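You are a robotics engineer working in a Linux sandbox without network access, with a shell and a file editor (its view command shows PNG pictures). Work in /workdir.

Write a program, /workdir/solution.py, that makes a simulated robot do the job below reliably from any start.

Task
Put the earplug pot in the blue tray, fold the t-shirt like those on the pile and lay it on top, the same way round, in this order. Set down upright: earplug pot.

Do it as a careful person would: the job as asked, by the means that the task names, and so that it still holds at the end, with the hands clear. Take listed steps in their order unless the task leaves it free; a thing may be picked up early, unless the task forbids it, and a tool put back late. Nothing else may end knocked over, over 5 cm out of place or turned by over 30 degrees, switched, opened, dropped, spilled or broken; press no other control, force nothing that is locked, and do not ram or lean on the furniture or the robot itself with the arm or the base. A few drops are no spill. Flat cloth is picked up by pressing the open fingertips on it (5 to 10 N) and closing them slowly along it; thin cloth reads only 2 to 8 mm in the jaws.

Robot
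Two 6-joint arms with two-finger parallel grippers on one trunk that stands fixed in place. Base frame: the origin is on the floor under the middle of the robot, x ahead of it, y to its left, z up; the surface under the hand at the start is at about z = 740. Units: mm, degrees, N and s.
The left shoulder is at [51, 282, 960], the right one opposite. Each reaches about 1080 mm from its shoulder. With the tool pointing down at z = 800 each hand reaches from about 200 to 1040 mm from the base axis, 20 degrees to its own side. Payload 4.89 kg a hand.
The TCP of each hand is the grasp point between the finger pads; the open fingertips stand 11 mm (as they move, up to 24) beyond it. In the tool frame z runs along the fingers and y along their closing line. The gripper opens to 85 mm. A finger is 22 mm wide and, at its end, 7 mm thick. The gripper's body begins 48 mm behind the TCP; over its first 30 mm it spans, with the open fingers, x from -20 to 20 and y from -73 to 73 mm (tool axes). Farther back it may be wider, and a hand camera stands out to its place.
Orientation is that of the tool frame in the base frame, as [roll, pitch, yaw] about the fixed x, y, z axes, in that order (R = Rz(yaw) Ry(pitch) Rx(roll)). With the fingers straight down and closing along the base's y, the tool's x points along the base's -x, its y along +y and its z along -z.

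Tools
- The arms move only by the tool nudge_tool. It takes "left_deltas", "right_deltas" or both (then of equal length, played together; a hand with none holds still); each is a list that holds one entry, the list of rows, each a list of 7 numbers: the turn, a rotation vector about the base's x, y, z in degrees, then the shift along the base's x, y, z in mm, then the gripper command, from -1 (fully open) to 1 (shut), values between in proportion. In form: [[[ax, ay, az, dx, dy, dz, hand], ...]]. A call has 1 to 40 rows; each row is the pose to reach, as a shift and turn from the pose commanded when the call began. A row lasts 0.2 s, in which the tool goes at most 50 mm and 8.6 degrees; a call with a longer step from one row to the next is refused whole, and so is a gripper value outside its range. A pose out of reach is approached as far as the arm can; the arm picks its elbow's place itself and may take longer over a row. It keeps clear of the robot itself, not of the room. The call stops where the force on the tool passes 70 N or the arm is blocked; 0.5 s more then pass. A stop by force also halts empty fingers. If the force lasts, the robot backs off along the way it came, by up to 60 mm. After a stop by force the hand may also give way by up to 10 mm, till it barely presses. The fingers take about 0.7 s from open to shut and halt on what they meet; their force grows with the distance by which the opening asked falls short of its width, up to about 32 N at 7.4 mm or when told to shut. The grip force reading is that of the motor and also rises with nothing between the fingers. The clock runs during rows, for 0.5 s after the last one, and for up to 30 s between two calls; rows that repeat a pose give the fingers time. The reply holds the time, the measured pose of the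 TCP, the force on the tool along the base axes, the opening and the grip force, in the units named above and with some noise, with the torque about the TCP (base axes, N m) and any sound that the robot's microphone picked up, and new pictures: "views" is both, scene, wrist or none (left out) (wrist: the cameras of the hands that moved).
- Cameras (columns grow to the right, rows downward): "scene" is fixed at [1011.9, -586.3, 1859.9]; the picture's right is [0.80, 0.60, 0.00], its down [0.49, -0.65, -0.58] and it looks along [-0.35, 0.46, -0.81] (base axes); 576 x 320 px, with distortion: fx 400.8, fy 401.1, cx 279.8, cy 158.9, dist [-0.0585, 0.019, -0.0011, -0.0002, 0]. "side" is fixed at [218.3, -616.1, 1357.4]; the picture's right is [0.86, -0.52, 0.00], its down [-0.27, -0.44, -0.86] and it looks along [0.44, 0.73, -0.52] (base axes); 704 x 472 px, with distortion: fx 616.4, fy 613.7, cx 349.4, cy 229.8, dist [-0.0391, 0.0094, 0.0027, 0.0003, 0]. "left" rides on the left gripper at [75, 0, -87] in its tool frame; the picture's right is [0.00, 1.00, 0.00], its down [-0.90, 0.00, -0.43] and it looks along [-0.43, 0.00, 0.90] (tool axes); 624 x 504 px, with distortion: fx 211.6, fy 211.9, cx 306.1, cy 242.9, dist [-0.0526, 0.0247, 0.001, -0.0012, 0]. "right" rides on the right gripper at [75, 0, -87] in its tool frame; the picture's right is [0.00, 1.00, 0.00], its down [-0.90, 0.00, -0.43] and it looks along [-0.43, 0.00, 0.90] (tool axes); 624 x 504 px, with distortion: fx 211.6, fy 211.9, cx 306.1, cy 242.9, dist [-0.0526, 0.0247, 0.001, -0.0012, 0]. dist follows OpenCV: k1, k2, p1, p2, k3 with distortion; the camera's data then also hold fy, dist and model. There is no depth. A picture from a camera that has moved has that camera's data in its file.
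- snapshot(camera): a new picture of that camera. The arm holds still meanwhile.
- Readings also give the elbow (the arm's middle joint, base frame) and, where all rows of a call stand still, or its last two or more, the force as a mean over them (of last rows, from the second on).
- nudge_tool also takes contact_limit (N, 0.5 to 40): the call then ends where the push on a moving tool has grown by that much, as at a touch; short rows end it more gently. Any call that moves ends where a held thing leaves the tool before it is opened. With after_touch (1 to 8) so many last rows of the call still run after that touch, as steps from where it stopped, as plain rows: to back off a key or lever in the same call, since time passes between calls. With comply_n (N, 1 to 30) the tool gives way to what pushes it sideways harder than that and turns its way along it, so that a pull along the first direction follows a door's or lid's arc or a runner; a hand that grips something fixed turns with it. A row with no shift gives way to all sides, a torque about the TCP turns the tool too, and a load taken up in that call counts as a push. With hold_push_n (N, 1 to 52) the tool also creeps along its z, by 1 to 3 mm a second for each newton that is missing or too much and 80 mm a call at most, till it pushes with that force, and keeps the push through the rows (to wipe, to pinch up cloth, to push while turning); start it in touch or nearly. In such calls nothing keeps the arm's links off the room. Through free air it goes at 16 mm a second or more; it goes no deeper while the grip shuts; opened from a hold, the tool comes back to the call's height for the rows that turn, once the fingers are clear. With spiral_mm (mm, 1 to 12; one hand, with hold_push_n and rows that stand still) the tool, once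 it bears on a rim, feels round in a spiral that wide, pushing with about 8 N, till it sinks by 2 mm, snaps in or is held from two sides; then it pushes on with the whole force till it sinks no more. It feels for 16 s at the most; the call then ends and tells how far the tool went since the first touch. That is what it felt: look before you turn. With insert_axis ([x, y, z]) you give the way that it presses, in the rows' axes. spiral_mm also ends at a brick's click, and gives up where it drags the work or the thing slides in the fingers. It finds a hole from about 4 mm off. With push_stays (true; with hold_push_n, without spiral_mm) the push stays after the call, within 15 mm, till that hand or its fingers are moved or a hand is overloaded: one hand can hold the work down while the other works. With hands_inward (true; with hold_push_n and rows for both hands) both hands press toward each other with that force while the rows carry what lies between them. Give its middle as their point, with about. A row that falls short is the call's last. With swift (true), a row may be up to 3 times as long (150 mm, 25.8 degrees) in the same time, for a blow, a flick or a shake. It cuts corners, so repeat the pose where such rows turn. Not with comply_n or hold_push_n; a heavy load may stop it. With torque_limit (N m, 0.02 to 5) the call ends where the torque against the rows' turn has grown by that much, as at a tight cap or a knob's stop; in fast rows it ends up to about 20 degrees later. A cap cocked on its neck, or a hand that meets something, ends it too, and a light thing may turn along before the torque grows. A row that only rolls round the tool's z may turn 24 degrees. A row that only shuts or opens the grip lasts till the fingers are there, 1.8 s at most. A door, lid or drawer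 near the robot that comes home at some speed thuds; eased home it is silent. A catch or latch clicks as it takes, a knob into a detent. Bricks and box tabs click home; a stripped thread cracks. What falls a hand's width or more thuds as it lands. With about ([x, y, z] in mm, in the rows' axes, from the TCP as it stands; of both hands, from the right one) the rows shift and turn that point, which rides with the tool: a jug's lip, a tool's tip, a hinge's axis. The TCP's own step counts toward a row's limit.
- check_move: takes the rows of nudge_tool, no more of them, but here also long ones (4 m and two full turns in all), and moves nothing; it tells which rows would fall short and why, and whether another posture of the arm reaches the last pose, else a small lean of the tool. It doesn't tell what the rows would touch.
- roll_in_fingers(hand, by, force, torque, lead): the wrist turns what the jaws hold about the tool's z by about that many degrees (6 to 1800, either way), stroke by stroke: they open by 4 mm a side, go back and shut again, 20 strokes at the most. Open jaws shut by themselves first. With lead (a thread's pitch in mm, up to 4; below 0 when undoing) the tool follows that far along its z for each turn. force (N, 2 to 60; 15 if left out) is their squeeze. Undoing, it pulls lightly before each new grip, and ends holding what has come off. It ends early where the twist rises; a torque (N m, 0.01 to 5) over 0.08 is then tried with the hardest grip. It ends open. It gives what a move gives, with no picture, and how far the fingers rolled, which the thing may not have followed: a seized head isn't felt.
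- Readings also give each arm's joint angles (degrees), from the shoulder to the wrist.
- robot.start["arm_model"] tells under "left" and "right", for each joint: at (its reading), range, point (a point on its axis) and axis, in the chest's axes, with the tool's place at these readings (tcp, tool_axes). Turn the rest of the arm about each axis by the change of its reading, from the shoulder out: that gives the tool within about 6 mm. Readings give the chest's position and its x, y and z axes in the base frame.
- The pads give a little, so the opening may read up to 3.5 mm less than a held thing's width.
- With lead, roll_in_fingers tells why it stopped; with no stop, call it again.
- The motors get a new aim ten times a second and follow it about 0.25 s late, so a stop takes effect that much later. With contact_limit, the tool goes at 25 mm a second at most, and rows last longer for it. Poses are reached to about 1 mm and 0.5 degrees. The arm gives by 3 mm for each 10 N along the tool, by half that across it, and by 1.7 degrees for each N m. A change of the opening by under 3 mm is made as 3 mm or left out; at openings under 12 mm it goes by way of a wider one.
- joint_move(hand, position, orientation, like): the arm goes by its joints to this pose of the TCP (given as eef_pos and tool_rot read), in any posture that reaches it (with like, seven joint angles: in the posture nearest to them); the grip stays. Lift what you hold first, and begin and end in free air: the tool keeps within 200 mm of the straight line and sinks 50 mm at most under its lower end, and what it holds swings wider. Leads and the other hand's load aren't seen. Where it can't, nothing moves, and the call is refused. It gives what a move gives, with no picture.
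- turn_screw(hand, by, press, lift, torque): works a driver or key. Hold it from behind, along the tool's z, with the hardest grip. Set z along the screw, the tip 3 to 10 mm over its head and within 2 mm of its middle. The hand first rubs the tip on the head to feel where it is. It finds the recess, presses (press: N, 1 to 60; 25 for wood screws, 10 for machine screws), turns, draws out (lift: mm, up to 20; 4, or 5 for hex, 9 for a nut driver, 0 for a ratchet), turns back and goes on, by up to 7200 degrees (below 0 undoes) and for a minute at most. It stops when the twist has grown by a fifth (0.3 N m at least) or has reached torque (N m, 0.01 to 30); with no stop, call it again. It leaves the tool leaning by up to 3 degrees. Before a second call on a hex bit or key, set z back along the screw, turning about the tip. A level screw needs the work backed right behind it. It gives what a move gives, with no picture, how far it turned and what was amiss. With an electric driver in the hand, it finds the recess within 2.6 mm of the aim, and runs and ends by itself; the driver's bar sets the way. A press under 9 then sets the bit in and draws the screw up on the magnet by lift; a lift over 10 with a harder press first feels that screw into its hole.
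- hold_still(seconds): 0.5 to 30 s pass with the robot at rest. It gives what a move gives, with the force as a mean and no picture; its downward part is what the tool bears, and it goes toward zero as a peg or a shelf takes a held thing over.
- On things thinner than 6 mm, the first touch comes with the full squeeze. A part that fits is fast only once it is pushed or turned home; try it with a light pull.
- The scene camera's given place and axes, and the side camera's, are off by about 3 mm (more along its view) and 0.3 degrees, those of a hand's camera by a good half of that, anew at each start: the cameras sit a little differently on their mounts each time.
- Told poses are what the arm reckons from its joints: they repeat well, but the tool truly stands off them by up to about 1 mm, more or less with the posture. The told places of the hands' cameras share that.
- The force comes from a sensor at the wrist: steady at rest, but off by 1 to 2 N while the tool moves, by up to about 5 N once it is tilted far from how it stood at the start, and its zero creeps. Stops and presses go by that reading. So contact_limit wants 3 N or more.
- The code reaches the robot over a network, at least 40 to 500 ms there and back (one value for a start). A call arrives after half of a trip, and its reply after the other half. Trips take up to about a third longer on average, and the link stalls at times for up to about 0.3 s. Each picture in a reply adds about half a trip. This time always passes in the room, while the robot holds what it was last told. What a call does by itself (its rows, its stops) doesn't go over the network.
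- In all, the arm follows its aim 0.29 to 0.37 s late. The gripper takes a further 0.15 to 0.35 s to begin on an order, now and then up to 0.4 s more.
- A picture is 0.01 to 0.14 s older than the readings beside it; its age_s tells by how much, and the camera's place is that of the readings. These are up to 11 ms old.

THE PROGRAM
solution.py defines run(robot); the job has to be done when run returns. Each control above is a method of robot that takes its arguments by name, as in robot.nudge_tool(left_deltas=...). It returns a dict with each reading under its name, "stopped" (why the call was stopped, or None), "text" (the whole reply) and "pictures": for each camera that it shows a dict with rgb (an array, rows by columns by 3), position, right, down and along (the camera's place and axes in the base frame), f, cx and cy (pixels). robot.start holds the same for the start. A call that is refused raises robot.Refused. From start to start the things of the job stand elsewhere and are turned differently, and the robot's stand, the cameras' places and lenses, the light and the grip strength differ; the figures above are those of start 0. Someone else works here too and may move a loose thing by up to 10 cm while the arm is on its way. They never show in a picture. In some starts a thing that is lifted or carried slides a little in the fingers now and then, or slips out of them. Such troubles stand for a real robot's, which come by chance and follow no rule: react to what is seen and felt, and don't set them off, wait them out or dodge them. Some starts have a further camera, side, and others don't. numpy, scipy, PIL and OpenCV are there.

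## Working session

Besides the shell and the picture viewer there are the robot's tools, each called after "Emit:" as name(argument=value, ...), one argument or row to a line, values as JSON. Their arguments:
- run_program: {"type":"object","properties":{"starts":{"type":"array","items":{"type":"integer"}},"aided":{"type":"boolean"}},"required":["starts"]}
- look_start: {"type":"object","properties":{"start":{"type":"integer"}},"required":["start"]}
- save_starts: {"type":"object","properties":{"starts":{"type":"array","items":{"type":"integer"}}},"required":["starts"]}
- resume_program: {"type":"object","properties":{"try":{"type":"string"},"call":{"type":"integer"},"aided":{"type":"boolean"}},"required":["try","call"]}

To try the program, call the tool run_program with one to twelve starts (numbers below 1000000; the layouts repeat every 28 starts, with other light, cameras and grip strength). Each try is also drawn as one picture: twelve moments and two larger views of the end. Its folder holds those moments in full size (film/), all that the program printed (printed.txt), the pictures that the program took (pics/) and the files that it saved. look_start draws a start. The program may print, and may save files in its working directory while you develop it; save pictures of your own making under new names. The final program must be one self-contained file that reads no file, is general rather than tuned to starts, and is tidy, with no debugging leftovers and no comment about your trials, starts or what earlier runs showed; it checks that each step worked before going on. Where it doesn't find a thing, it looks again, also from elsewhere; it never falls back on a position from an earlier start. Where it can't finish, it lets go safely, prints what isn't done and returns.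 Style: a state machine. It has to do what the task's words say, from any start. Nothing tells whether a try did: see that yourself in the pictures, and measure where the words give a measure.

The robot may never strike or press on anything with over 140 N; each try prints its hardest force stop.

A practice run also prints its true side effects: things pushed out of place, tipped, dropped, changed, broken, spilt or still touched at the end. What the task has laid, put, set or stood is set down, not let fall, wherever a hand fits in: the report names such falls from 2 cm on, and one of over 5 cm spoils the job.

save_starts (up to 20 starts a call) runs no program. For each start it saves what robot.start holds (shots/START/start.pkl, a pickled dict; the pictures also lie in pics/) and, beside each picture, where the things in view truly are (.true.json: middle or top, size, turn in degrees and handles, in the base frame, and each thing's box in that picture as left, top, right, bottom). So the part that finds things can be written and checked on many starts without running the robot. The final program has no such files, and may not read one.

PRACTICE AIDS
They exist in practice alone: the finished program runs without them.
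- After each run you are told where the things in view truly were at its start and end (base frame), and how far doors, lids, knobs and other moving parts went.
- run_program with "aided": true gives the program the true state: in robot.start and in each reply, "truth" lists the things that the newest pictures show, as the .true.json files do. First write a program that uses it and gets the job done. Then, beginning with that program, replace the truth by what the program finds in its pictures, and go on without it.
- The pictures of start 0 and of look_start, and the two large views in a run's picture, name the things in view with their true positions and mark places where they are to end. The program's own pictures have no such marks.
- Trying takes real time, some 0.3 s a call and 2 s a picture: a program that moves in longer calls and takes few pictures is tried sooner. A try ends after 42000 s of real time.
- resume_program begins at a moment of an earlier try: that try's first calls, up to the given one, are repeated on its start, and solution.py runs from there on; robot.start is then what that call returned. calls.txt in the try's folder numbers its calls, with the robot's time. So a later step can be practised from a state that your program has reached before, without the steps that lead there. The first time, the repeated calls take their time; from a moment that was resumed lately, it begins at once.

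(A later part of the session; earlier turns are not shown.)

Emit:
run_program(
  starts=[14,15,16,17,18,19,20,21,22,23],
)

```text
start 14: the program ran to its end; ended at 155 s after 43 calls; force stops 0; side effects: none; picture: runs/024_start14/film.png
truly, at the start (base frame, mm): earplug pot middle [601.0, -70.0, 766.0], turned -144.0 degrees; tray top [792.0, -148.0, 744.0], turned -84.0 degrees; small t-shirt middle [580.0, 270.0, 742.0], its own corners (two of the hem, then the upper outer ends) [[324.0, 82.0, 742.0], [317.0, 447.0, 742.0], [701.0, 547.0, 743.0], [713.0, -2.0, 743.0]], the middle of its top edge [804.0, 275.0, 742.0], 100% lying open; folded t-shirt middle [541.0, -269.0, 792.0], turned -70.0 degrees; folded t-shirt middle [545.0, -261.0, 771.0], turned -69.0 degrees; folded t-shirt middle [543.0, -267.0, 750.0], turned -72.0 degrees; blue tray middle [792.0, -148.0, 757.0], turned -84.0 degrees; carton middle [1000.0, -350.0, 810.0], turned -94.0 degrees
truly, at the end (base frame, mm): earplug pot middle [793.0, -149.0, 770.0], turned -103.0 degrees; tray top [792.0, -148.0, 744.0], turned -84.0 degrees; small t-shirt middle [533.0, -269.0, 813.0], its own corners (two of the hem, then the upper outer ends) [[613.0, -194.0, 809.0], [656.0, -285.0, 808.0], [586.0, -211.0, 811.0], [599.0, -284.0, 816.0]], the middle of its top edge [650.0, -223.0, 802.0], 29% lying open; folded t-shirt middle [541.0, -269.0, 792.0], turned -70.0 degrees; folded t-shirt middle [545.0, -261.0, 771.0], turned -69.0 degrees; folded t-shirt middle [543.0, -267.0, 750.0], turned -72.0 degrees; blue tray middle [792.0, -148.0, 757.0], turned -84.0 degrees
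Done.

start 15: the program ran to its end; ended at 154 s after 44 calls; force stops 0; side effects: none; picture: runs/024_start15/film.png
truly, at the start (base frame, mm): earplug pot middle [750.0, 69.0, 766.0], turned 49.0 degrees; tray top [850.0, -153.0, 744.0], turned -83.0 degrees; small t-shirt middle [739.0, 346.0, 742.0], its own corners (two of the hem, then the upper outer ends) [[477.0, 167.0, 742.0], [482.0, 532.0, 742.0], [870.0, 618.0, 743.0], [862.0, 70.0, 743.0]], the middle of its top edge [963.0, 343.0, 742.0], 100% lying open; folded t-shirt middle [615.0, -150.0, 792.0], turned -92.0 degrees; folded t-shirt middle [619.0, -146.0, 771.0], turned -91.0 degrees; folded t-shirt middle [614.0, -154.0, 750.0], turned -94.0 degrees; blue tray middle [850.0, -153.0, 757.0], turned -83.0 degrees
truly, at the end (base frame, mm): earplug pot middle [850.0, -152.0, 770.0], turned 49.0 degrees; tray top [850.0, -153.0, 744.0], turned -83.0 degrees; small t-shirt middle [604.0, -158.0, 814.0], its own corners (two of the hem, then the upper outer ends) [[692.0, -116.0, 806.0], [688.0, -225.0, 806.0], [681.0, -138.0, 807.0], [658.0, -197.0, 824.0]], the middle of its top edge [739.0, -157.0, 798.0], 30% lying open; folded t-shirt middle [615.0, -150.0, 792.0], turned -92.0 degrees; folded t-shirt middle [619.0, -146.0, 771.0], turned -91.0 degrees; folded t-shirt middle [614.0, -154.0, 750.0], turned -94.0 degrees; blue tray middle [850.0, -153.0, 757.0], turned -83.0 degrees
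Done.

start 16: the program ran to its end; ended at 149 s after 46 calls; force stops 0; side effects: none; picture: runs/024_start16/film.png
truly, at the start (base frame, mm): earplug pot middle [861.0, -18.0, 766.0], turned 122.0 degrees; tray top [900.0, -129.0, 744.0], turned -69.0 degrees; small t-shirt middle [787.0, 339.0, 742.0], its own corners (two of the hem, then the upper outer ends) [[520.0, 168.0, 742.0], [535.0, 533.0, 742.0], [925.0, 608.0, 742.0], [902.0, 60.0, 742.0]], the middle of its top edge [1011.0, 330.0, 742.0], 100% lying open; folded t-shirt middle [632.0, -161.0, 792.0], turned -84.0 degrees; folded t-shirt middle [639.0, -150.0, 771.0], turned -82.0 degrees; folded t-shirt middle [635.0, -159.0, 750.0], turned -85.0 degrees; blue tray middle [900.0, -129.0, 757.0], turned -69.0 degrees
truly, at the end (base frame, mm): earplug pot middle [905.0, -127.0, 770.0], turned 109.0 degrees; tray top [900.0, -129.0, 744.0], turned -69.0 degrees; small t-shirt middle [633.0, -171.0, 814.0], its own corners (two of the hem, then the upper outer ends) [[722.0, -112.0, 812.0], [730.0, -225.0, 805.0], [696.0, -128.0, 811.0], [698.0, -215.0, 824.0]], the middle of its top edge [759.0, -163.0, 796.0], 28% lying open; folded t-shirt middle [632.0, -161.0, 792.0], turned -84.0 degrees; folded t-shirt middle [639.0, -150.0, 771.0], turned -82.0 degrees; folded t-shirt middle [635.0, -159.0, 750.0], turned -85.0 degrees; blue tray middle [900.0, -129.0, 757.0], turned -69.0 degrees
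Done.

start 17: the program ran to its end; ended at 154 s after 46 calls; force stops 0; side effects: none; picture: runs/024_start17/film.png
truly, at the start (base frame, mm): earplug pot middle [818.0, -22.0, 766.0], turned -26.0 degrees; tray top [888.0, -140.0, 744.0], turned -54.0 degrees; small t-shirt middle [698.0, 315.0, 742.0], its own corners (two of the hem, then the upper outer ends) [[445.0, 124.0, 742.0], [433.0, 489.0, 742.0], [816.0, 594.0, 743.0], [834.0, 45.0, 742.0]], the middle of its top edge [922.0, 323.0, 742.0], 100% lying open; folded t-shirt middle [564.0, -107.0, 792.0], turned -91.0 degrees; folded t-shirt middle [569.0, -102.0, 771.0], turned -90.0 degrees; folded t-shirt middle [563.0, -110.0, 750.0], turned -93.0 degrees; blue tray middle [888.0, -140.0, 757.0], turned -54.0 degrees
truly, at the end (base frame, mm): earplug pot middle [887.0, -140.0, 770.0], turned -26.0 degrees; tray top [888.0, -140.0, 744.0], turned -54.0 degrees; small t-shirt middle [545.0, -111.0, 814.0], its own corners (two of the hem, then the upper outer ends) [[626.0, -64.0, 807.0], [636.0, -167.0, 808.0], [603.0, -75.0, 811.0], [599.0, -152.0, 819.0]], the middle of its top edge [676.0, -113.0, 804.0], 29% lying open; folded t-shirt middle [564.0, -107.0, 792.0], turned -91.0 degrees; folded t-shirt middle [569.0, -102.0, 771.0], turned -90.0 degrees; folded t-shirt middle [563.0, -110.0, 750.0], turned -93.0 degrees; blue tray middle [888.0, -140.0, 757.0], turned -54.0 degrees
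Done.

start 18: the program ran to its end; ended at 146 s after 44 calls; force stops 0; side effects: none; picture: runs/024_start18/film.png
truly, at the start (base frame, mm): earplug pot middle [797.0, -28.0, 766.0], turned 109.0 degrees; tray top [850.0, -225.0, 744.0], turned -103.0 degrees; small t-shirt middle [751.0, 267.0, 742.0], its own corners (two of the hem, then the upper outer ends) [[474.0, 113.0, 742.0], [512.0, 475.0, 742.0], [906.0, 527.0, 743.0], [848.0, -19.0, 743.0]], the middle of its top edge [974.0, 243.0, 742.0], 100% lying open; folded t-shirt middle [620.0, -241.0, 792.0], turned -85.0 degrees; folded t-shirt middle [627.0, -231.0, 771.0], turned -84.0 degrees; folded t-shirt middle [622.0, -239.0, 750.0], turned -86.0 degrees; blue tray middle [850.0, -225.0, 757.0], turned -103.0 degrees
truly, at the end (base frame, mm): earplug pot middle [848.0, -227.0, 770.0], turned 109.0 degrees; tray top [850.0, -225.0, 744.0], turned -103.0 degrees; small t-shirt middle [617.0, -248.0, 814.0], its own corners (two of the hem, then the upper outer ends) [[697.0, -189.0, 805.0], [722.0, -294.0, 809.0], [678.0, -202.0, 822.0], [682.0, -290.0, 822.0]], the middle of its top edge [745.0, -243.0, 797.0], 29% lying open; folded t-shirt middle [620.0, -241.0, 792.0], turned -85.0 degrees; folded t-shirt middle [627.0, -231.0, 771.0], turned -84.0 degrees; folded t-shirt middle [622.0, -239.0, 750.0], turned -86.0 degrees; blue tray middle [850.0, -225.0, 757.0], turned -103.0 degrees
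Done.

start 19: the program ran to its end; ended at 141 s after 45 calls; force stops 0; side effects: none; picture: runs/024_start19/film.png
truly, at the start (base frame, mm): earplug pot middle [695.0, 26.0, 766.0], turned -66.0 degrees; tray top [816.0, -194.0, 744.0], turned -54.0 degrees; small t-shirt middle [783.0, 284.0, 742.0], its own corners (two of the hem, then the upper outer ends) [[511.0, 121.0, 742.0], [537.0, 485.0, 742.0], [930.0, 549.0, 743.0], [889.0, 1.0, 743.0]], the middle of its top edge [1006.0, 268.0, 742.0], 100% lying open; folded t-shirt middle [571.0, -151.0, 792.0], turned -85.0 degrees; folded t-shirt middle [578.0, -140.0, 771.0], turned -84.0 degrees; folded t-shirt middle [574.0, -149.0, 750.0], turned -87.0 degrees; blue tray middle [816.0, -194.0, 757.0], turned -54.0 degrees
truly, at the end (base frame, mm): earplug pot middle [814.0, -191.0, 770.0], turned -86.0 degrees; tray top [816.0, -194.0, 744.0], turned -54.0 degrees; small t-shirt middle [565.0, -155.0, 816.0], its own corners (two of the hem, then the upper outer ends) [[648.0, -103.0, 819.0], [667.0, -217.0, 808.0], [619.0, -112.0, 811.0], [631.0, -195.0, 825.0]], the middle of its top edge [688.0, -142.0, 804.0], 28% lying open; folded t-shirt middle [571.0, -151.0, 792.0], turned -85.0 degrees; folded t-shirt middle [578.0, -140.0, 771.0], turned -84.0 degrees; folded t-shirt middle [574.0, -149.0, 750.0], turned -87.0 degrees; blue tray middle [816.0, -194.0, 757.0], turned -54.0 degrees
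Done.

start 20: the program ran to its end; ended at 167 s after 44 calls; force stops 0; side effects: none; picture: runs/024_start20/film.png
truly, at the start (base frame, mm): earplug pot middle [694.0, -4.0, 766.0], turned 165.0 degrees; tray top [829.0, -222.0, 744.0], turned -144.0 degrees; small t-shirt middle [705.0, 279.0, 742.0], its own corners (two of the hem, then the upper outer ends) [[455.0, 84.0, 742.0], [437.0, 449.0, 742.0], [818.0, 560.0, 743.0], [845.0, 11.0, 743.0]], the middle of its top edge [929.0, 290.0, 742.0], 100% lying open; folded t-shirt middle [569.0, -213.0, 792.0], turned -91.0 degrees; folded t-shirt middle [574.0, -207.0, 771.0], turned -90.0 degrees; folded t-shirt middle [567.0, -215.0, 750.0], turned -92.0 degrees; blue tray middle [829.0, -222.0, 757.0], turned -144.0 degrees
truly, at the end (base frame, mm): earplug pot middle [830.0, -222.0, 770.0], turned 165.0 degrees; tray top [829.0, -222.0, 744.0], turned -144.0 degrees; small t-shirt middle [565.0, -220.0, 815.0], its own corners (two of the hem, then the upper outer ends) [[652.0, -185.0, 820.0], [669.0, -284.0, 807.0], [631.0, -185.0, 820.0], [604.0, -278.0, 824.0]], the middle of its top edge [692.0, -225.0, 799.0], 27% lying open; folded t-shirt middle [569.0, -213.0, 792.0], turned -91.0 degrees; folded t-shirt middle [574.0, -207.0, 771.0], turned -90.0 degrees; folded t-shirt middle [567.0, -215.0, 750.0], turned -92.0 degrees; blue tray middle [829.0, -222.0, 757.0], turned -144.0 degrees
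Done.

start 21: the program ran to its end; ended at 139 s after 43 calls; force stops 0; side effects: none; picture: runs/024_start21/film.png
truly, at the start (base frame, mm): earplug pot middle [746.0, -154.0, 766.0], turned -100.0 degrees; tray top [751.0, -331.0, 744.0], turned -73.0 degrees; small t-shirt middle [582.0, 213.0, 742.0], its own corners (two of the hem, then the upper outer ends) [[321.0, 32.0, 742.0], [324.0, 397.0, 742.0], [711.0, 486.0, 743.0], [707.0, -63.0, 742.0]], the middle of its top edge [806.0, 211.0, 742.0], 100% lying open; blue tray middle [751.0, -331.0, 757.0], turned -73.0 degrees; carton middle [1000.0, -400.0, 810.0], turned -94.0 degrees; folded t-shirt middle [481.0, -140.0, 792.0], turned -86.0 degrees; folded t-shirt middle [489.0, -131.0, 771.0], turned -85.0 degrees; folded t-shirt middle [484.0, -139.0, 750.0], turned -88.0 degrees; pen pot middle [1050.0, -150.0, 789.0], turned -90.0 degrees
truly, at the end (base frame, mm): earplug pot middle [751.0, -330.0, 770.0], turned -101.0 degrees; tray top [751.0, -331.0, 744.0], turned -73.0 degrees; small t-shirt middle [470.0, -144.0, 814.0], its own corners (two of the hem, then the upper outer ends) [[544.0, -77.0, 813.0], [557.0, -203.0, 807.0], [538.0, -122.0, 804.0], [545.0, -178.0, 821.0]], the middle of its top edge [601.0, -131.0, 803.0], 30% lying open; folded t-shirt middle [481.0, -140.0, 792.0], turned -86.0 degrees; folded t-shirt middle [489.0, -131.0, 771.0], turned -85.0 degrees; folded t-shirt middle [484.0, -139.0, 750.0], turned -88.0 degrees; blue tray middle [751.0, -331.0, 757.0], turned -73.0 degrees
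Done.

start 22: the program ran to its end; ended at 165 s after 43 calls; force stops 0; side effects: none; picture: runs/024_start22/film.png
truly, at the start (base frame, mm): earplug pot middle [867.0, -132.0, 766.0], turned -180.0 degrees; tray top [804.0, -275.0, 744.0], turned -95.0 degrees; small t-shirt middle [622.0, 222.0, 742.0], its own corners (two of the hem, then the upper outer ends) [[359.0, 44.0, 742.0], [366.0, 409.0, 742.0], [754.0, 494.0, 743.0], [744.0, -55.0, 743.0]], the middle of its top edge [846.0, 217.0, 742.0], 100% lying open; folded t-shirt middle [543.0, -157.0, 792.0], turned -112.0 degrees; blue tray middle [804.0, -275.0, 757.0], turned -95.0 degrees; folded t-shirt middle [549.0, -155.0, 771.0], turned -111.0 degrees; folded t-shirt middle [541.0, -157.0, 750.0], turned -114.0 degrees; carton middle [1000.0, -350.0, 810.0], turned -94.0 degrees
truly, at the end (base frame, mm): earplug pot middle [805.0, -275.0, 770.0], turned -180.0 degrees; tray top [804.0, -275.0, 744.0], turned -95.0 degrees; small t-shirt middle [533.0, -160.0, 815.0], its own corners (two of the hem, then the upper outer ends) [[635.0, -164.0, 807.0], [597.0, -243.0, 808.0], [608.0, -154.0, 812.0], [563.0, -222.0, 829.0]], the middle of its top edge [657.0, -207.0, 800.0], 29% lying open; folded t-shirt middle [543.0, -157.0, 792.0], turned -112.0 degrees; folded t-shirt middle [549.0, -155.0, 771.0], turned -111.0 degrees; folded t-shirt middle [541.0, -157.0, 750.0], turned -114.0 degrees; blue tray middle [804.0, -275.0, 757.0], turned -95.0 degrees
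Done.

start 23: the program ran to its end; ended at 147 s after 44 calls; force stops 0; side effects: none; picture: runs/024_start23/film.png
truly, at the start (base frame, mm): earplug pot middle [717.0, -14.0, 766.0], turned -116.0 degrees; tray top [716.0, -133.0, 744.0], turned -80.0 degrees; small t-shirt middle [641.0, 387.0, 742.0], its own corners (two of the hem, then the upper outer ends) [[375.0, 213.0, 742.0], [388.0, 578.0, 742.0], [777.0, 656.0, 743.0], [758.0, 108.0, 743.0]], the middle of its top edge [865.0, 379.0, 742.0], 100% lying open; folded t-shirt middle [470.0, -53.0, 792.0], turned -88.0 degrees; blue tray middle [716.0, -133.0, 757.0], turned -80.0 degrees; folded t-shirt middle [478.0, -46.0, 771.0], turned -87.0 degrees; folded t-shirt middle [470.0, -54.0, 750.0], turned -90.0 degrees; carton middle [1000.0, -250.0, 810.0], turned -94.0 degrees
truly, at the end (base frame, mm): earplug pot middle [715.0, -131.0, 770.0], turned -77.0 degrees; tray top [716.0, -133.0, 744.0], turned -80.0 degrees; small t-shirt middle [453.0, -56.0, 813.0], its own corners (two of the hem, then the upper outer ends) [[528.0, 3.0, 806.0], [532.0, -116.0, 807.0], [524.0, -26.0, 804.0], [531.0, -79.0, 813.0]], the middle of its top edge [591.0, -45.0, 804.0], 31% lying open; folded t-shirt middle [471.0, -55.0, 792.0], turned -87.0 degrees; folded t-shirt middle [478.0, -46.0, 771.0], turned -87.0 degrees; folded t-shirt middle [470.0, -54.0, 750.0], turned -90.0 degrees; blue tray middle [716.0, -133.0, 757.0], turned -80.0 degrees
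Done.
```

```bash
cd /workdir; md5sum solution.py; ls; ls dev | head -100; ls -d */ | head -50
```

```text
0675588875343ede410fcf41966b27e1  solution.py
dev
pics
runs
shots
solution.py
start0
all.py
build.sh
c95.py
crop.py
dbg.py
e1.py
e2.py
e3.py
ed.py
ev.py
f
f_018
fake.py
fin.py
geo.py
hg.py
hs.py
job.py
job_0.py
job_a.py
job_a_v1.py
job_b.py
job_b_v1.py
job_old.py
job_p.py
job_r.py
job_r1.py
lib0.py
log.txt
m1.png
m2.png
mkvar.py
mont.py
mot.py
nk.py
nk2.py
nk3.py
nk4.py
nk5.py
o.png
o2.png
obl.py
oc.py
pat.py
pk.py
r1.txt
r2.txt
reach.py
sf.py
sim.py
sim2.py
sk.py
solution_016.py
solution_024.py
sv.py
t_all.py
t_col.py
t_pall.py
t_pd.py
t_pf.py
t_pile.py
t_pot.py
t_pv.py
t_px.py
t_tall.py
t_tr.py
top.py
var.py
vis.py
vis2.py
vis2_old.py
vis3.py
wd.py
wp.py
dev/
pics/
runs/
shots/
start0/
```

Emit:
save_starts(
  starts=[14,15,16,17,18,19,20,21,22,23],
)

```text
shots/14: start.pkl, pics/000_scene.true.json, pics/000_right.true.json, pics/000_left.true.json, pics/000_side.true.json
shots/15: start.pkl, pics/000_scene.true.json, pics/000_right.true.json, pics/000_left.true.json, pics/000_side.true.json
shots/16: start.pkl, pics/000_scene.true.json, pics/000_right.true.json, pics/000_left.true.json, pics/000_side.true.json
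shots/17: start.pkl, pics/000_scene.true.json, pics/000_right.true.json, pics/000_left.true.json, pics/000_side.true.json
shots/18: start.pkl, pics/000_scene.true.json, pics/000_right.true.json, pics/000_left.true.json, pics/000_side.true.json
shots/19: start.pkl, pics/000_scene.true.json, pics/000_right.true.json, pics/000_left.true.json, pics/000_side.true.json
shots/20: start.pkl, pics/000_scene.true.json, pics/000_right.true.json, pics/000_left.true.json, pics/000_side.true.json
shots/21: start.pkl, pics/000_scene.true.json, pics/000_right.true.json, pics/000_left.true.json, pics/000_side.true.json
shots/22: start.pkl, pics/000_scene.true.json, pics/000_right.true.json, pics/000_left.true.json, pics/000_side.true.json
shots/23: start.pkl, pics/000_scene.true.json, pics/000_right.true.json, pics/000_left.true.json, pics/000_side.true.json
```

```bash
cd /workdir; ls runs | tail -30; ls runs/024* | head -40; cat dev/fin.py; cat dev/wd.py; cat dev/obl.py
```

```text
022_start118
022_start119
022_start121
022_start123
022_start125
022_start29
022_start32
022_start38
023_start56
023_start58
023_start62
023_start65
023_start66
023_start67
023_start84
023_start86
023_start90
023_start93
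023_start94
023_start95
024_start14
024_start15
024_start16
024_start17
024_start18
024_start19
024_start20
024_start21
024_start22
024_start23
runs/024_start14:
calls.txt
film
film.png
pics
printed.txt
solution.py

runs/024_start15:
calls.txt
film
film.png
pics
printed.txt
solution.py

runs/024_start16:
calls.txt
film
film.png
pics
printed.txt
solution.py

runs/024_start17:
calls.txt
film
film.png
pics
printed.txt
solution.py

runs/024_start18:
calls.txt
film
film.png
pics
printed.txt
solution.py

# usage: fin.py out.png RUN k k ... : top view after the first lay, with the pile's true outline (blue) and 25 mm limit (yellow)
import sys,glob,os,json
from geo import *
import vis,ev
def checks(run,k):
    out=[]; P=ev.pile_of(k)
    for f in sorted(glob.glob(f'/workdir/runs/{run}_start{k}/pics/*_left.png')):
        if os.path.exists(f.replace('left','right')):
            z=json.load(open(f.replace('.png','.json')))['position'][2]
            if abs(z-1220)<8: out.append(f.replace('left','right'))
    return out
def view(run,k,z=815,n=0):
    P=ev.pile_of(k)
    p=loadpic(checks(run,k)[n]); g=np.arange(-165,165,1.0); U,V=np.meshgrid(-g,-g,indexing='ij')
    xy=P.world(np.stack([U,V],-1)); uv=np.nan_to_num(project(p,np.dstack([xy,np.full(U.shape,z)])),nan=-10).astype(np.float32)
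    im=cv2.remap(p['rgb'],uv[...,0],uv[...,1],cv2.INTER_CUBIC)
    cv2.rectangle(im,(165-107,165-122),(165+107,165+122),(0,0,255),1); cv2.rectangle(im,(165-132,165-147),(165+132,165+147),(255,255,0),1)
    cv2.putText(im,f'{run} {k}',(4,12),0,.45,(255,255,255),1); return im
if __name__=='__main__':
    save(sys.argv[1],tile([view(sys.argv[2],int(k)) for k in sys.argv[3:]],4))
from nk2 import *
for run in sys.argv[1:]:
  A=[]
  for d in sorted(glob.glob(f'/workdir/runs/{run}_start*')):
    k=int(d.split('start')[1]); P=ev.pile_of(k); P=m.Frame(P.origin,P.yaw); c=fin.checks(run,k)
    if not c or (run,k)==('017',33): continue
    p=loadpic(c[0]); o=m.nearest_outline(p,810,P.origin); u,v=P.local(o).T
    pf=m.print_frame(p,P,822); pv=P.local(pf.origin)[1]
    L=open(d+'/log.txt').read(); e=eval(re.findall(r'\nside 1 .*?(\{-1[^}]*\})',L)[-1])
    z=(u>50)&(u<100); w=np.ptp(v[z])
    A.append((e[-1][2],e[1][2],v[z].max()-pv,pv-v[z].min(),w,np.ptp(v[u<-85]),v.max(),v.min(),u.max(),u.min(),pv)); 
    if run==sys.argv[-1]: print(k,np.round(A[-1]).astype(int))
  print(run,'first second | left right(of print) width foldw | vmax vmin umax umin printv\n  mean',np.mean(A,0).round(1),'\n  sd',np.std(A,0).round(1))
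import sys,glob
from geo import *
import ev,crop
ims=[]
for k in map(int,sys.argv[3:]):
    P=ev.pile_of(k); run=f'{sys.argv[2]}_start{k}'
    fs=sorted(glob.glob(f'/workdir/runs/{run}/pics/*_side.png'))
    f=fs[-1] if len(fs)>1 else sorted(glob.glob(f'/workdir/runs/{run}/pics/*_scene.png'))[-1]
    ims.append(crop.crop(run,f.split('/')[-1][:-4],[*P.origin,800],200,440))
save(sys.argv[1],tile(ims,3))
```

```bash
cd /workdir; wc solution.py; sed -n 1,420p solution.py
```

```text
 1230  7379 60292 solution.py
"""Puts the earplug pot in the blue tray, folds the t-shirt like those on the pile and lays it on top.

Lengths are in mm and angles in degrees, in the robot's base frame. The states of the job (class Job):

    survey
    seek_pot -> aim_at_pot -> grip_pot -> carry_pot (or right_pot, if it lies) -> set_pot -> leave_pot -> seek_pot
    view_shirt -> fold_side -> check_side (for each side) -> fold_half -> check_half
    turn_round -> lift_pack -> lay_pack -> pat_pack -> check_pile -> seek_pot (a last look at the tray)
"""
from collections import Counter
from contextlib import suppress

import cv2
import numpy as np
from scipy.spatial import cKDTree
from scipy.spatial.transform import Rotation

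# The robot
HANDS = ("left", "right")
SHOULDER_AXIS = {"left": np.array([60.0, 420.0]), "right": np.array([60.0, -420.0])}
SHOULDER_Z = 960.0
NEAREST, FARTHEST = 178.0, 792.0  # usable distance from shoulder to wrist
OPEN = 85.0
TIP = 24.0  # from the TCP to the shut fingertips
LOOKOUTS = (((600, 520), (700, -200)), ((700, 200), (800, -350)), ((800, 350), (500, -300)), ((500, 300), (650, -550)))

# The things
TABLE_Z = 740.0
POT_WIDTH, POT_HEIGHT, LID_HEIGHT = 33.0, 52.0, 10.0
POT_GRIP = POT_WIDTH - 6
TRAY_WIDTH, TRAY_HEIGHT, TRAY_FLOOR = 108.0, 35.0, 4.0
PILE_AREA = 100e3  # a pile shows smaller than this, an open shirt larger

# Handling the cloth
EDGE_INSET, FOLD_INSET = 26.0, 38.0  # how far a pinch begins inside a plain edge and inside a fold
HANG_SLACK = 12.0  # a side fold opens while the shirt hangs, so it is made this much narrower than the pile
SLEEVE_SLACK = {-1: 9.0, 1: 14.0}  # for each side, how much farther out than the hem the cuff is folded over
HEM_SHORT = 18.0  # the hem is laid this far short of the shoulders
LAY_SPREAD, LAY_STRETCH = 78.0, 3.0  # each hand's distance from the shirt's middle, and how far it draws it taut
LAY_END = 34.0  # from the fold to the fingertips, once the shirt is laid
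PATS = ((29.0, 24.0), (82.0, 40.0))  # how far from the fold, and with what opening, the laid shirt is patted flat
NEAT = 25.0  # how far a neatly folded shirt may be off the pile's size and edges

POT = "putting the earplug pot in the blue tray"
FOLD = "folding the t-shirt"
LAY = "laying the t-shirt neatly on the pile"


# Plane geometry

def unit(v):
    v = np.asarray(v, float)
    return v / np.linalg.norm(v)


def heading(degrees):
    return np.array([np.cos(np.radians(degrees)), np.sin(np.radians(degrees))])


def bearing(v):
    return float(np.degrees(np.arctan2(v[1], v[0])))


def wrap(degrees, period=360.0):
    return (degrees + period / 2) % period - period / 2


def distance(a, b):
    return float(np.linalg.norm(np.subtract(a, b)))


class Frame:
    """A place and direction on the bench: u runs along it, v to its left."""

    def __init__(self, origin, yaw):
        self.origin, self.yaw = np.array(origin[:2], float), float(wrap(yaw))
        self.axes = np.array([heading(yaw), heading(yaw + 90)])

    def local(self, xy):
        return (np.asarray(xy, float)[..., :2] - self.origin) @ self.axes.T

    def world(self, uv):
        return self.origin + np.asarray(uv, float) @ self.axes

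    def moved(self, uv, turn=0.0):
        return Frame(self.world(uv), self.yaw + turn)


def area(outline):
    return abs(cv2.contourArea(outline.astype(np.float32)))


def centroid(outline):
    m = cv2.moments(outline.astype(np.float32))
    return np.array([m["m10"], m["m01"]]) / m["m00"]


def fill(outline):
    """The share of its smallest rectangle that a patch covers."""
    return area(outline) / np.prod(cv2.minAreaRect(outline.astype(np.float32))[1])


def gap(points, outline):
    """The least distance of any of the points from a patch, below 0 inside it."""
    ring = outline.astype(np.float32)
    return -max(cv2.pointPolygonTest(ring, (float(x), float(y)), True) for x, y in np.reshape(points, (-1, 2)))


def square(frame, length, width):
    return frame.world(np.array([[1, 1], [-1, 1], [-1, -1], [1, -1]]) * [length / 2, width / 2])


def level_grid(frame, half_u, half_v, step):
    u, v = np.meshgrid(np.arange(-half_u, half_u + 0.1, step), np.arange(-half_v, half_v + 0.1, step), indexing="ij")
    return frame.world(np.c_[u.ravel(), v.ravel()]), u.shape


def resample(outline, step=2.0):
    ring = np.vstack([outline, outline[:1]])
    run_length = np.r_[0, np.cumsum(np.linalg.norm(np.diff(ring, axis=0), axis=1))]
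    at = np.arange(0, run_length[-1], step)
    return np.c_[np.interp(at, run_length, ring[:, 0]), np.interp(at, run_length, ring[:, 1])]


def fit_line(x, y):
    """Slope and offset of a line through the points, heedless of strays."""
    weight = np.ones(len(x))
    for _ in range(8):
        line = np.polyfit(x, y, 1, w=weight)
        weight = 1 / np.sqrt(1 + ((y - np.polyval(line, x)) / 2.0) ** 2)
    return line


def box_of(outline, yaw):
    """The frame (at the middle, nearest to yaw), length and width of a roughly square patch."""
    frame = Frame(centroid(outline), yaw + wrap(cv2.minAreaRect(outline.astype(np.float32))[2] - yaw, 90))
    for _ in range(2):
        u, v = frame.local(outline).T
        flank = np.abs(u - (u.max() + u.min()) / 2) < 0.36 * np.ptp(u)
        left, right = (fit_line(u[flank & side], v[flank & side]) for side in (v > 0, v < 0))
        slope, offset = (left + right) / 2
        end = np.abs(v) < 0.4 * (left[1] - right[1])
        back, front = np.percentile(u[end & (u < 0)], 25), np.percentile(u[end & (u > 0)], 75)
        frame = frame.moved(((back + front) / 2, offset), np.degrees(np.arctan(slope)))
    return frame, float(front - back), float(left[1] - right[1])


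def raggedness(outline, frame, width):
    """How far the front edge of a square patch strays from a straight line."""
    u, v = frame.local(outline).T
    edge = (u > 0) & (np.abs(v) < 0.42 * width)
    return float(np.std(u[edge] - np.polyval(np.polyfit(v[edge], u[edge], 1), v[edge])))


def collar_offset(outline, frame):
    """How far left of the middle the collar, whose two points stand out most, lies on a folded shirt's front edge."""
    u, v = frame.local(outline).T
    zones = (np.abs(v - at) < 28 for at in (57, -57))
    return float(np.mean([v[zone][u[zone].argmax()] for zone in zones]))


def over_bench(xy):
    return 200 < xy[0] < 1200 and abs(xy[1]) < 900


# Cameras and colours

def lens(pic):
    matrix = np.array([[pic["f"], 0, pic["cx"]], [0, pic.get("fy", pic["f"]), pic["cy"]], [0, 0, 1.0]])
    return matrix, np.array(pic.get("dist", np.zeros(5)), float)


def camera_axes(pic):
    return np.array([pic["right"], pic["down"], pic["along"]], float)


def on_level(pic, pixels, z):
    """Where the pixels' rays meet the level z."""
    flat = cv2.undistortPoints(np.asarray(pixels, np.float64).reshape(-1, 1, 2), *lens(pic))[:, 0]
    rays, eye = np.c_[flat, np.ones(len(flat))] @ camera_axes(pic), np.asarray(pic["position"], float)
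    return eye[:2] + rays[:, :2] * ((z - eye[2]) / np.minimum(rays[:, 2], -0.05))[:, None]


def to_pixels(pic, points):
    seen = (np.asarray(points, float).reshape(-1, 3) - pic["position"]) @ camera_axes(pic).T
    seen[:, 2] = np.maximum(seen[:, 2], 1.0)
    return cv2.projectPoints(seen, np.zeros(3), np.zeros(3), *lens(pic))[0][:, 0]


def sample(pic, image, xy, z):
    """What an image, laid over the picture, shows at places of the level z."""
    at = to_pixels(pic, np.c_[xy, np.full(len(xy), z)]).astype(np.float32).reshape(1, -1, 2)
    return cv2.remap(image.astype(np.float32), at, None, cv2.INTER_LINEAR)[0]


def smoothed(pic):
    return cv2.GaussianBlur(pic["rgb"].astype(np.float32), (0, 0), 0.7)


def morph(mask, operation, size):
    return cv2.morphologyEx(mask.astype(np.uint8), operation, np.ones((size, size), np.uint8))


def patches(mask, least):
    contours = cv2.findContours(mask.astype(np.uint8), cv2.RETR_EXTERNAL, cv2.CHAIN_APPROX_NONE)[0]
    return [c[:, 0].astype(float) for c in contours if cv2.contourArea(c) >= least]


def colours(pic):
    """Masks of a picture's pixels by hue, which shade hardly changes; body and lid are the pot's."""
    red, green, blue = cv2.split(smoothed(pic) + 1)
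    greenish = (green > 1.15 * red + 5) & (green > blue + 2)
    bench_hue = np.median((green / blue)[greenish]) if greenish.any() else 1.25
    tray = (blue > 1.12 * green + 3) & (blue > 1.3 * red + 3)
    walled = np.zeros(tray.shape, np.uint8)
    for contour in patches(tray, 100):
        cv2.fillConvexPoly(walled, cv2.convexHull(contour.astype(np.int32)), 1)
    walled = (morph(walled, cv2.MORPH_ERODE, 5) > 0) & ~tray
    body = (green > 1.35 * red + 4) & ((green > 1.28 * bench_hue * blue + 2) | walled)
    body |= (green > 1.85 * bench_hue * blue + 2) & (red < 1.6 * green) & (green < 110)
    dark = (green < 55) & ~body & ~tray
    warmest = np.where(green < 115, 1.7, 1.25)
    lid = (red > 0.87 * green) & (red < warmest * green) & (blue > 0.68 * green) & (blue < 1.12 * green) & ~dark
    return dict(bench=greenish & ~body, body=body, tray=tray, dark=dark, lid=lid, cloth=red > 1.3 * green + 15)


# Seeing the tray and the pot

def fit_tray(pic, around):
    """The tray's frame, from a square fitted to what shows as tray and as bench; None if none fits."""
    xy, shape = level_grid(Frame(around, 0), 200, 200, 2.5)
    masks = colours(pic)
    blue, bench = ([sample(pic, masks[name], xy, TABLE_Z + z) > 0.5 for z in (TRAY_HEIGHT, 3.0)]
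                   for name in ("tray", "bench"))
    votes = (np.float32(blue[0] & blue[1]) - (bench[0] | bench[1])).reshape(shape)
    cells, cells_shape = level_grid(Frame((0, 0), 0), 90, 90, 2.5)
    best = (-np.inf, None, None)
    for yaw in np.arange(-45, 45, 5.0):
        off = np.abs(Frame((0, 0), yaw).local(cells)).max(1).reshape(cells_shape) - TRAY_WIDTH / 2
        inside = (off <= 0).astype(np.float32)
        score = cv2.filter2D(votes, -1, inside - ((off > 0) & (off < 10)), borderType=cv2.BORDER_CONSTANT)
        if score.max() > best[0]:
            best = score.max(), Frame(xy[score.argmax()], yaw), inside.sum()
    return best[1] if best[0] > 0.5 * best[2] else None


def find_tray(pics):
    """The tray's frame, from the nearest camera that shows a blue patch of its size; None if none does."""
    seen = []
    for pic in pics:
        for contour in patches(colours(pic)["tray"], 100):
            plan = on_level(pic, cv2.convexHull(contour.astype(np.float32))[:, 0], TABLE_Z + TRAY_HEIGHT / 2)
            if 0.4 < area(plan) / TRAY_WIDTH ** 2 < 2.6 and over_bench(centroid(plan)):
                seen.append((pic, centroid(plan)))
    seen.sort(key=lambda sight: distance(sight[0]["position"], np.r_[sight[1], TABLE_Z]))
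    return next(filter(None, (fit_tray(*sight) for sight in seen)), None)


class Pot:
    """The pot's place; lying is the bearing from its foot to its lid, or None while it stands."""

    def __init__(self, xy, lying=None):
        self.xy, self.lying = np.array(xy, float), lying

    @property
    def stands(self):
        return self.lying is None

    def silhouettes(self, pic):
        """The pixel outlines of body and lid, the farther one first."""
        if self.stands:
            middle, axes = np.r_[self.xy, TABLE_Z + POT_HEIGHT / 2], np.eye(3)
        else:
            middle = np.r_[self.xy, TABLE_Z + POT_WIDTH / 2]
            axes = np.array([[0, 0, 1], [*heading(self.lying + 90), 0], [*heading(self.lying), 0]])
        ring = POT_WIDTH / 2 * heading(np.arange(0, 360, 30)).T @ axes[:2]
        levels = np.array([0, POT_HEIGHT - LID_HEIGHT, POT_HEIGHT]) - POT_HEIGHT / 2
        pixels = to_pixels(pic, middle + levels[:, None, None] * axes[2] + ring).astype(np.float32)
        parts = [("body", cv2.convexHull(pixels[:24])[:, 0]), ("lid", cv2.convexHull(pixels[12:])[:, 0])]
        return parts if (pic["position"] - middle) @ axes[2] > levels[1] else parts[::-1]

    def match(self, pic, masks):
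        """How many pixels speak for this pose less those against it, and the share of body and lid that shows."""
        parts = self.silhouettes(pic)
        corners = np.vstack([outline for _, outline in parts])
        low, high = np.floor(corners.min(0)).astype(int) - 3, np.ceil(corners.max(0)).astype(int) + 4
        if low.min() < 0 or (high > pic["rgb"].shape[1::-1]).any():
            return -np.inf, 0.0
        window = np.s_[low[1]:high[1], low[0]:high[0]]
        drawn = np.zeros((high - low)[::-1], np.uint8)
        for name, outline in parts:
            cv2.fillConvexPoly(drawn, np.round((outline - low) * 8).astype(np.int32), 1 + (name == "lid"), shift=3)
        hits = [masks[name][window][drawn == k] for k, name in ((1, "body"), (2, "lid"))]
        spilt = masks["lid"][window][(drawn == 0) & (morph(drawn, cv2.MORPH_DILATE, 7) > 0)]
        score = sum(2 * h.sum() - h.size for h in hits) + masks["dark"][window][drawn > 0].sum() - spilt.sum()
        return float(score), min(h.sum() / (h.size + 3) for h in hits)

    def fitted(self, pic, masks):
        """The best match near this pose, and the pose that has it."""
        pot, best = self, self.match(pic, masks)
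        for step in (8, 8, 4, 4, 2, 1):
            moves = [Pot(pot.xy + step * heading(a), pot.lying) for a in range(0, 360, 60)]
            if not pot.stands:
                moves += [Pot(pot.xy, pot.lying + 2 * step * sign) for sign in (1, -1)]
            for move in moves:
                match = move.match(pic, masks)
                if match > best:
                    pot, best = move, match
        return best, pot


def find_pot(pics):
    """The pot as the picture that shows it best has it; None if it isn't seen."""
    found = []
    for pic in pics:
        masks = colours(pic)
        near_lid = morph(masks["lid"], cv2.MORPH_DILATE, 9) > 0
        for contour in sorted(patches(masks["body"], 8), key=area)[-6:]:
            xy = on_level(pic, centroid(contour), TABLE_Z + POT_WIDTH / 2)[0]
            if over_bench(xy) and near_lid[tuple(contour[:, ::-1].astype(int).T)].any():
                guesses = (Pot(xy + 5 * heading(a), a) for a in range(0, 360, 20))
                lying = max(guesses, key=lambda guess: guess.match(pic, masks)[::-1])
                (score, shown), pot = max((p.fitted(pic, masks) for p in (Pot(xy), lying)), key=lambda fit: fit[0])
                if score > 20 and shown > 0.3:
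                    found.append((score, pot))
    return max(found, key=lambda fit: fit[0])[1] if found else None


# Seeing the cloth

def cloth_contours(pic):
    """Pixel contours of the reddish patches that are largely of the cloth's full colour, or too bright to tell."""
    red, green, _ = cv2.split(smoothed(pic))
    excess = red - green
    ratio = excess / (red + green + 20)
    reddish = morph((ratio > 0.06) & (excess > 25), cv2.MORPH_OPEN, 5)
    labels = cv2.connectedComponents(reddish)[1]
    full = (reddish > 0) & ((ratio > 0.2) | (red > 244))
    core = (np.bincount(labels.ravel(), full.ravel()) > 0.4 * np.bincount(labels.ravel()))[labels]
    if core.sum() < 200:
        return []
    zoom = dict(dsize=None, fx=2, fy=2, interpolation=cv2.INTER_LINEAR)
    near = cv2.resize(morph(core, cv2.MORPH_DILATE, 15), **zoom) > 0
    mask = (cv2.resize(excess, **zoom) > 0.25 * np.median(excess[core])) & near
    return [contour / 2 - 0.25 for contour in patches(morph(mask, cv2.MORPH_CLOSE, 3), 2000)]


def cloth_outlines(pic, z):
    outlines = [resample(on_level(pic, contour, z)) for contour in cloth_contours(pic)]
    return [o for o in outlines if len(o) > 50 and area(o) > 5000 and over_bench(centroid(o))]


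def nearest_outline(pic, z, xy):
    outlines = [o for o in cloth_outlines(pic, z) if area(o) > 15e3]
    return min(outlines, key=lambda o: distance(centroid(o), xy), default=None)


def find_piles(pics):
    """Pairs of a smaller patch of cloth, by its rough place, and an open shirt's outline beside it, likeliest first."""
    spreads = [o for pic in pics for o in cloth_outlines(pic, TABLE_Z + 3) if PILE_AREA < area(o) < 3 * PILE_AREA]
    piles = [o for pic in pics for o in cloth_outlines(pic, TABLE_Z + 45) if 15e3 < area(o) < PILE_AREA]
    pairs = []
    for pile in sorted(piles, key=lambda o: -min(area(o), 50e3) * fill(o) ** 2):
        beside = [spread for spread in spreads if gap(centroid(pile), spread) > 60]
        if beside:
            pairs.append((centroid(pile), max(beside, key=area)))
    return pairs


def cut_off(pic, outline, z):
    """How much of a patch's outline runs along the fingers or the picture's border."""
    hidden = morph(colours(pic)["dark"], cv2.MORPH_OPEN, 13)
    hidden[[0, -1]] = hidden[:, [0, -1]] = 1
    return float(np.mean(sample(pic, morph(hidden, cv2.MORPH_DILATE, 7), outline, z) > 0.5))


def shifted(before, after):
    """The share of the cloth that lies elsewhere in a fixed camera's later picture."""
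    was, now = colours(before), colours(after)
    bared, covered = (was["cloth"] & now["bench"]).sum(), (was["bench"] & now["cloth"]).sum()
    return min(bared, covered) / (was["cloth"].sum() + 1)


def bench_edge(pic, hem):
    """How near to the robot the bench reaches in front of the hem's frame."""
    bench, edges = colours(pic)["bench"], []
    for across in range(-240, 241, 60):
        line = hem.world((-6, across)) - np.outer(np.arange(0, 200, 4.0), [1, 0])
        off = np.convolve(sample(pic, bench, line, TABLE_Z) < 0.5, np.ones(3), "valid") == 3
        edges.append(line[off.argmax() if off.any() else -1, 0])
    return float(np.median(edges))


class FlatShirt:
    """The spread shirt in its own frame, whose origin is the middle of the hem."""

    def __init__(self, outline):
        middle, tree = centroid(outline), cKDTree(outline)

        def asymmetry(yaw):
            mirror = Frame(middle, yaw)
            return tree.query(mirror.world(mirror.local(outline[::6]) * [1, -1]))[0].mean()

        frame = Frame(middle, min(np.arange(0, 180, 3.0), key=asymmetry))
        uv = frame.local(outline)
        if uv[np.abs(uv[:, 1]).argmax(), 0] < 0:
            frame = frame.moved((0, 0), 180)
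        for _ in range(2):
            u, v = frame.local(outline).T
            share = (u - u.min()) / np.ptp(u)
            body = (share > 0.08) & (share < 0.45)
            left, right = (fit_line(u[body & side], v[body & side]) for side in (v > 0, v < 0))
            slope, offset = (left + right) / 2
            hem = np.median(u[(share < 0.06) & (np.abs(v) < 0.8 * left[1])])
            frame = frame.moved((hem, offset + slope * hem), np.degrees(np.arctan(slope)))
        self.frame, self.shape = frame, frame.local(outline)
        self.asymmetry = asymmetry(frame.yaw)
        self.half_width = float(left[1] - right[1]) / 2
        self.length = float(self.shape[:, 0].max())
```

```bash
cd /workdir/dev; python fin.py o.png 024 14 15 16 17 18 19 20 21 22 23; python obl.py o2.png 024 14 15 16 17 18 19 20 21 22 23; for k in 14 15 16 17 18 19 20 21 22 23; do echo == $k; cat ../runs/024_start$k/printed.txt | head -20; done
```

```text
== 14
Done.
== 15
Done.
== 16
Done.
== 17
Done.
== 18
Done.
== 19
Done.
== 20
Done.
== 21
Done.
== 22
Done.
== 23
Done.
```

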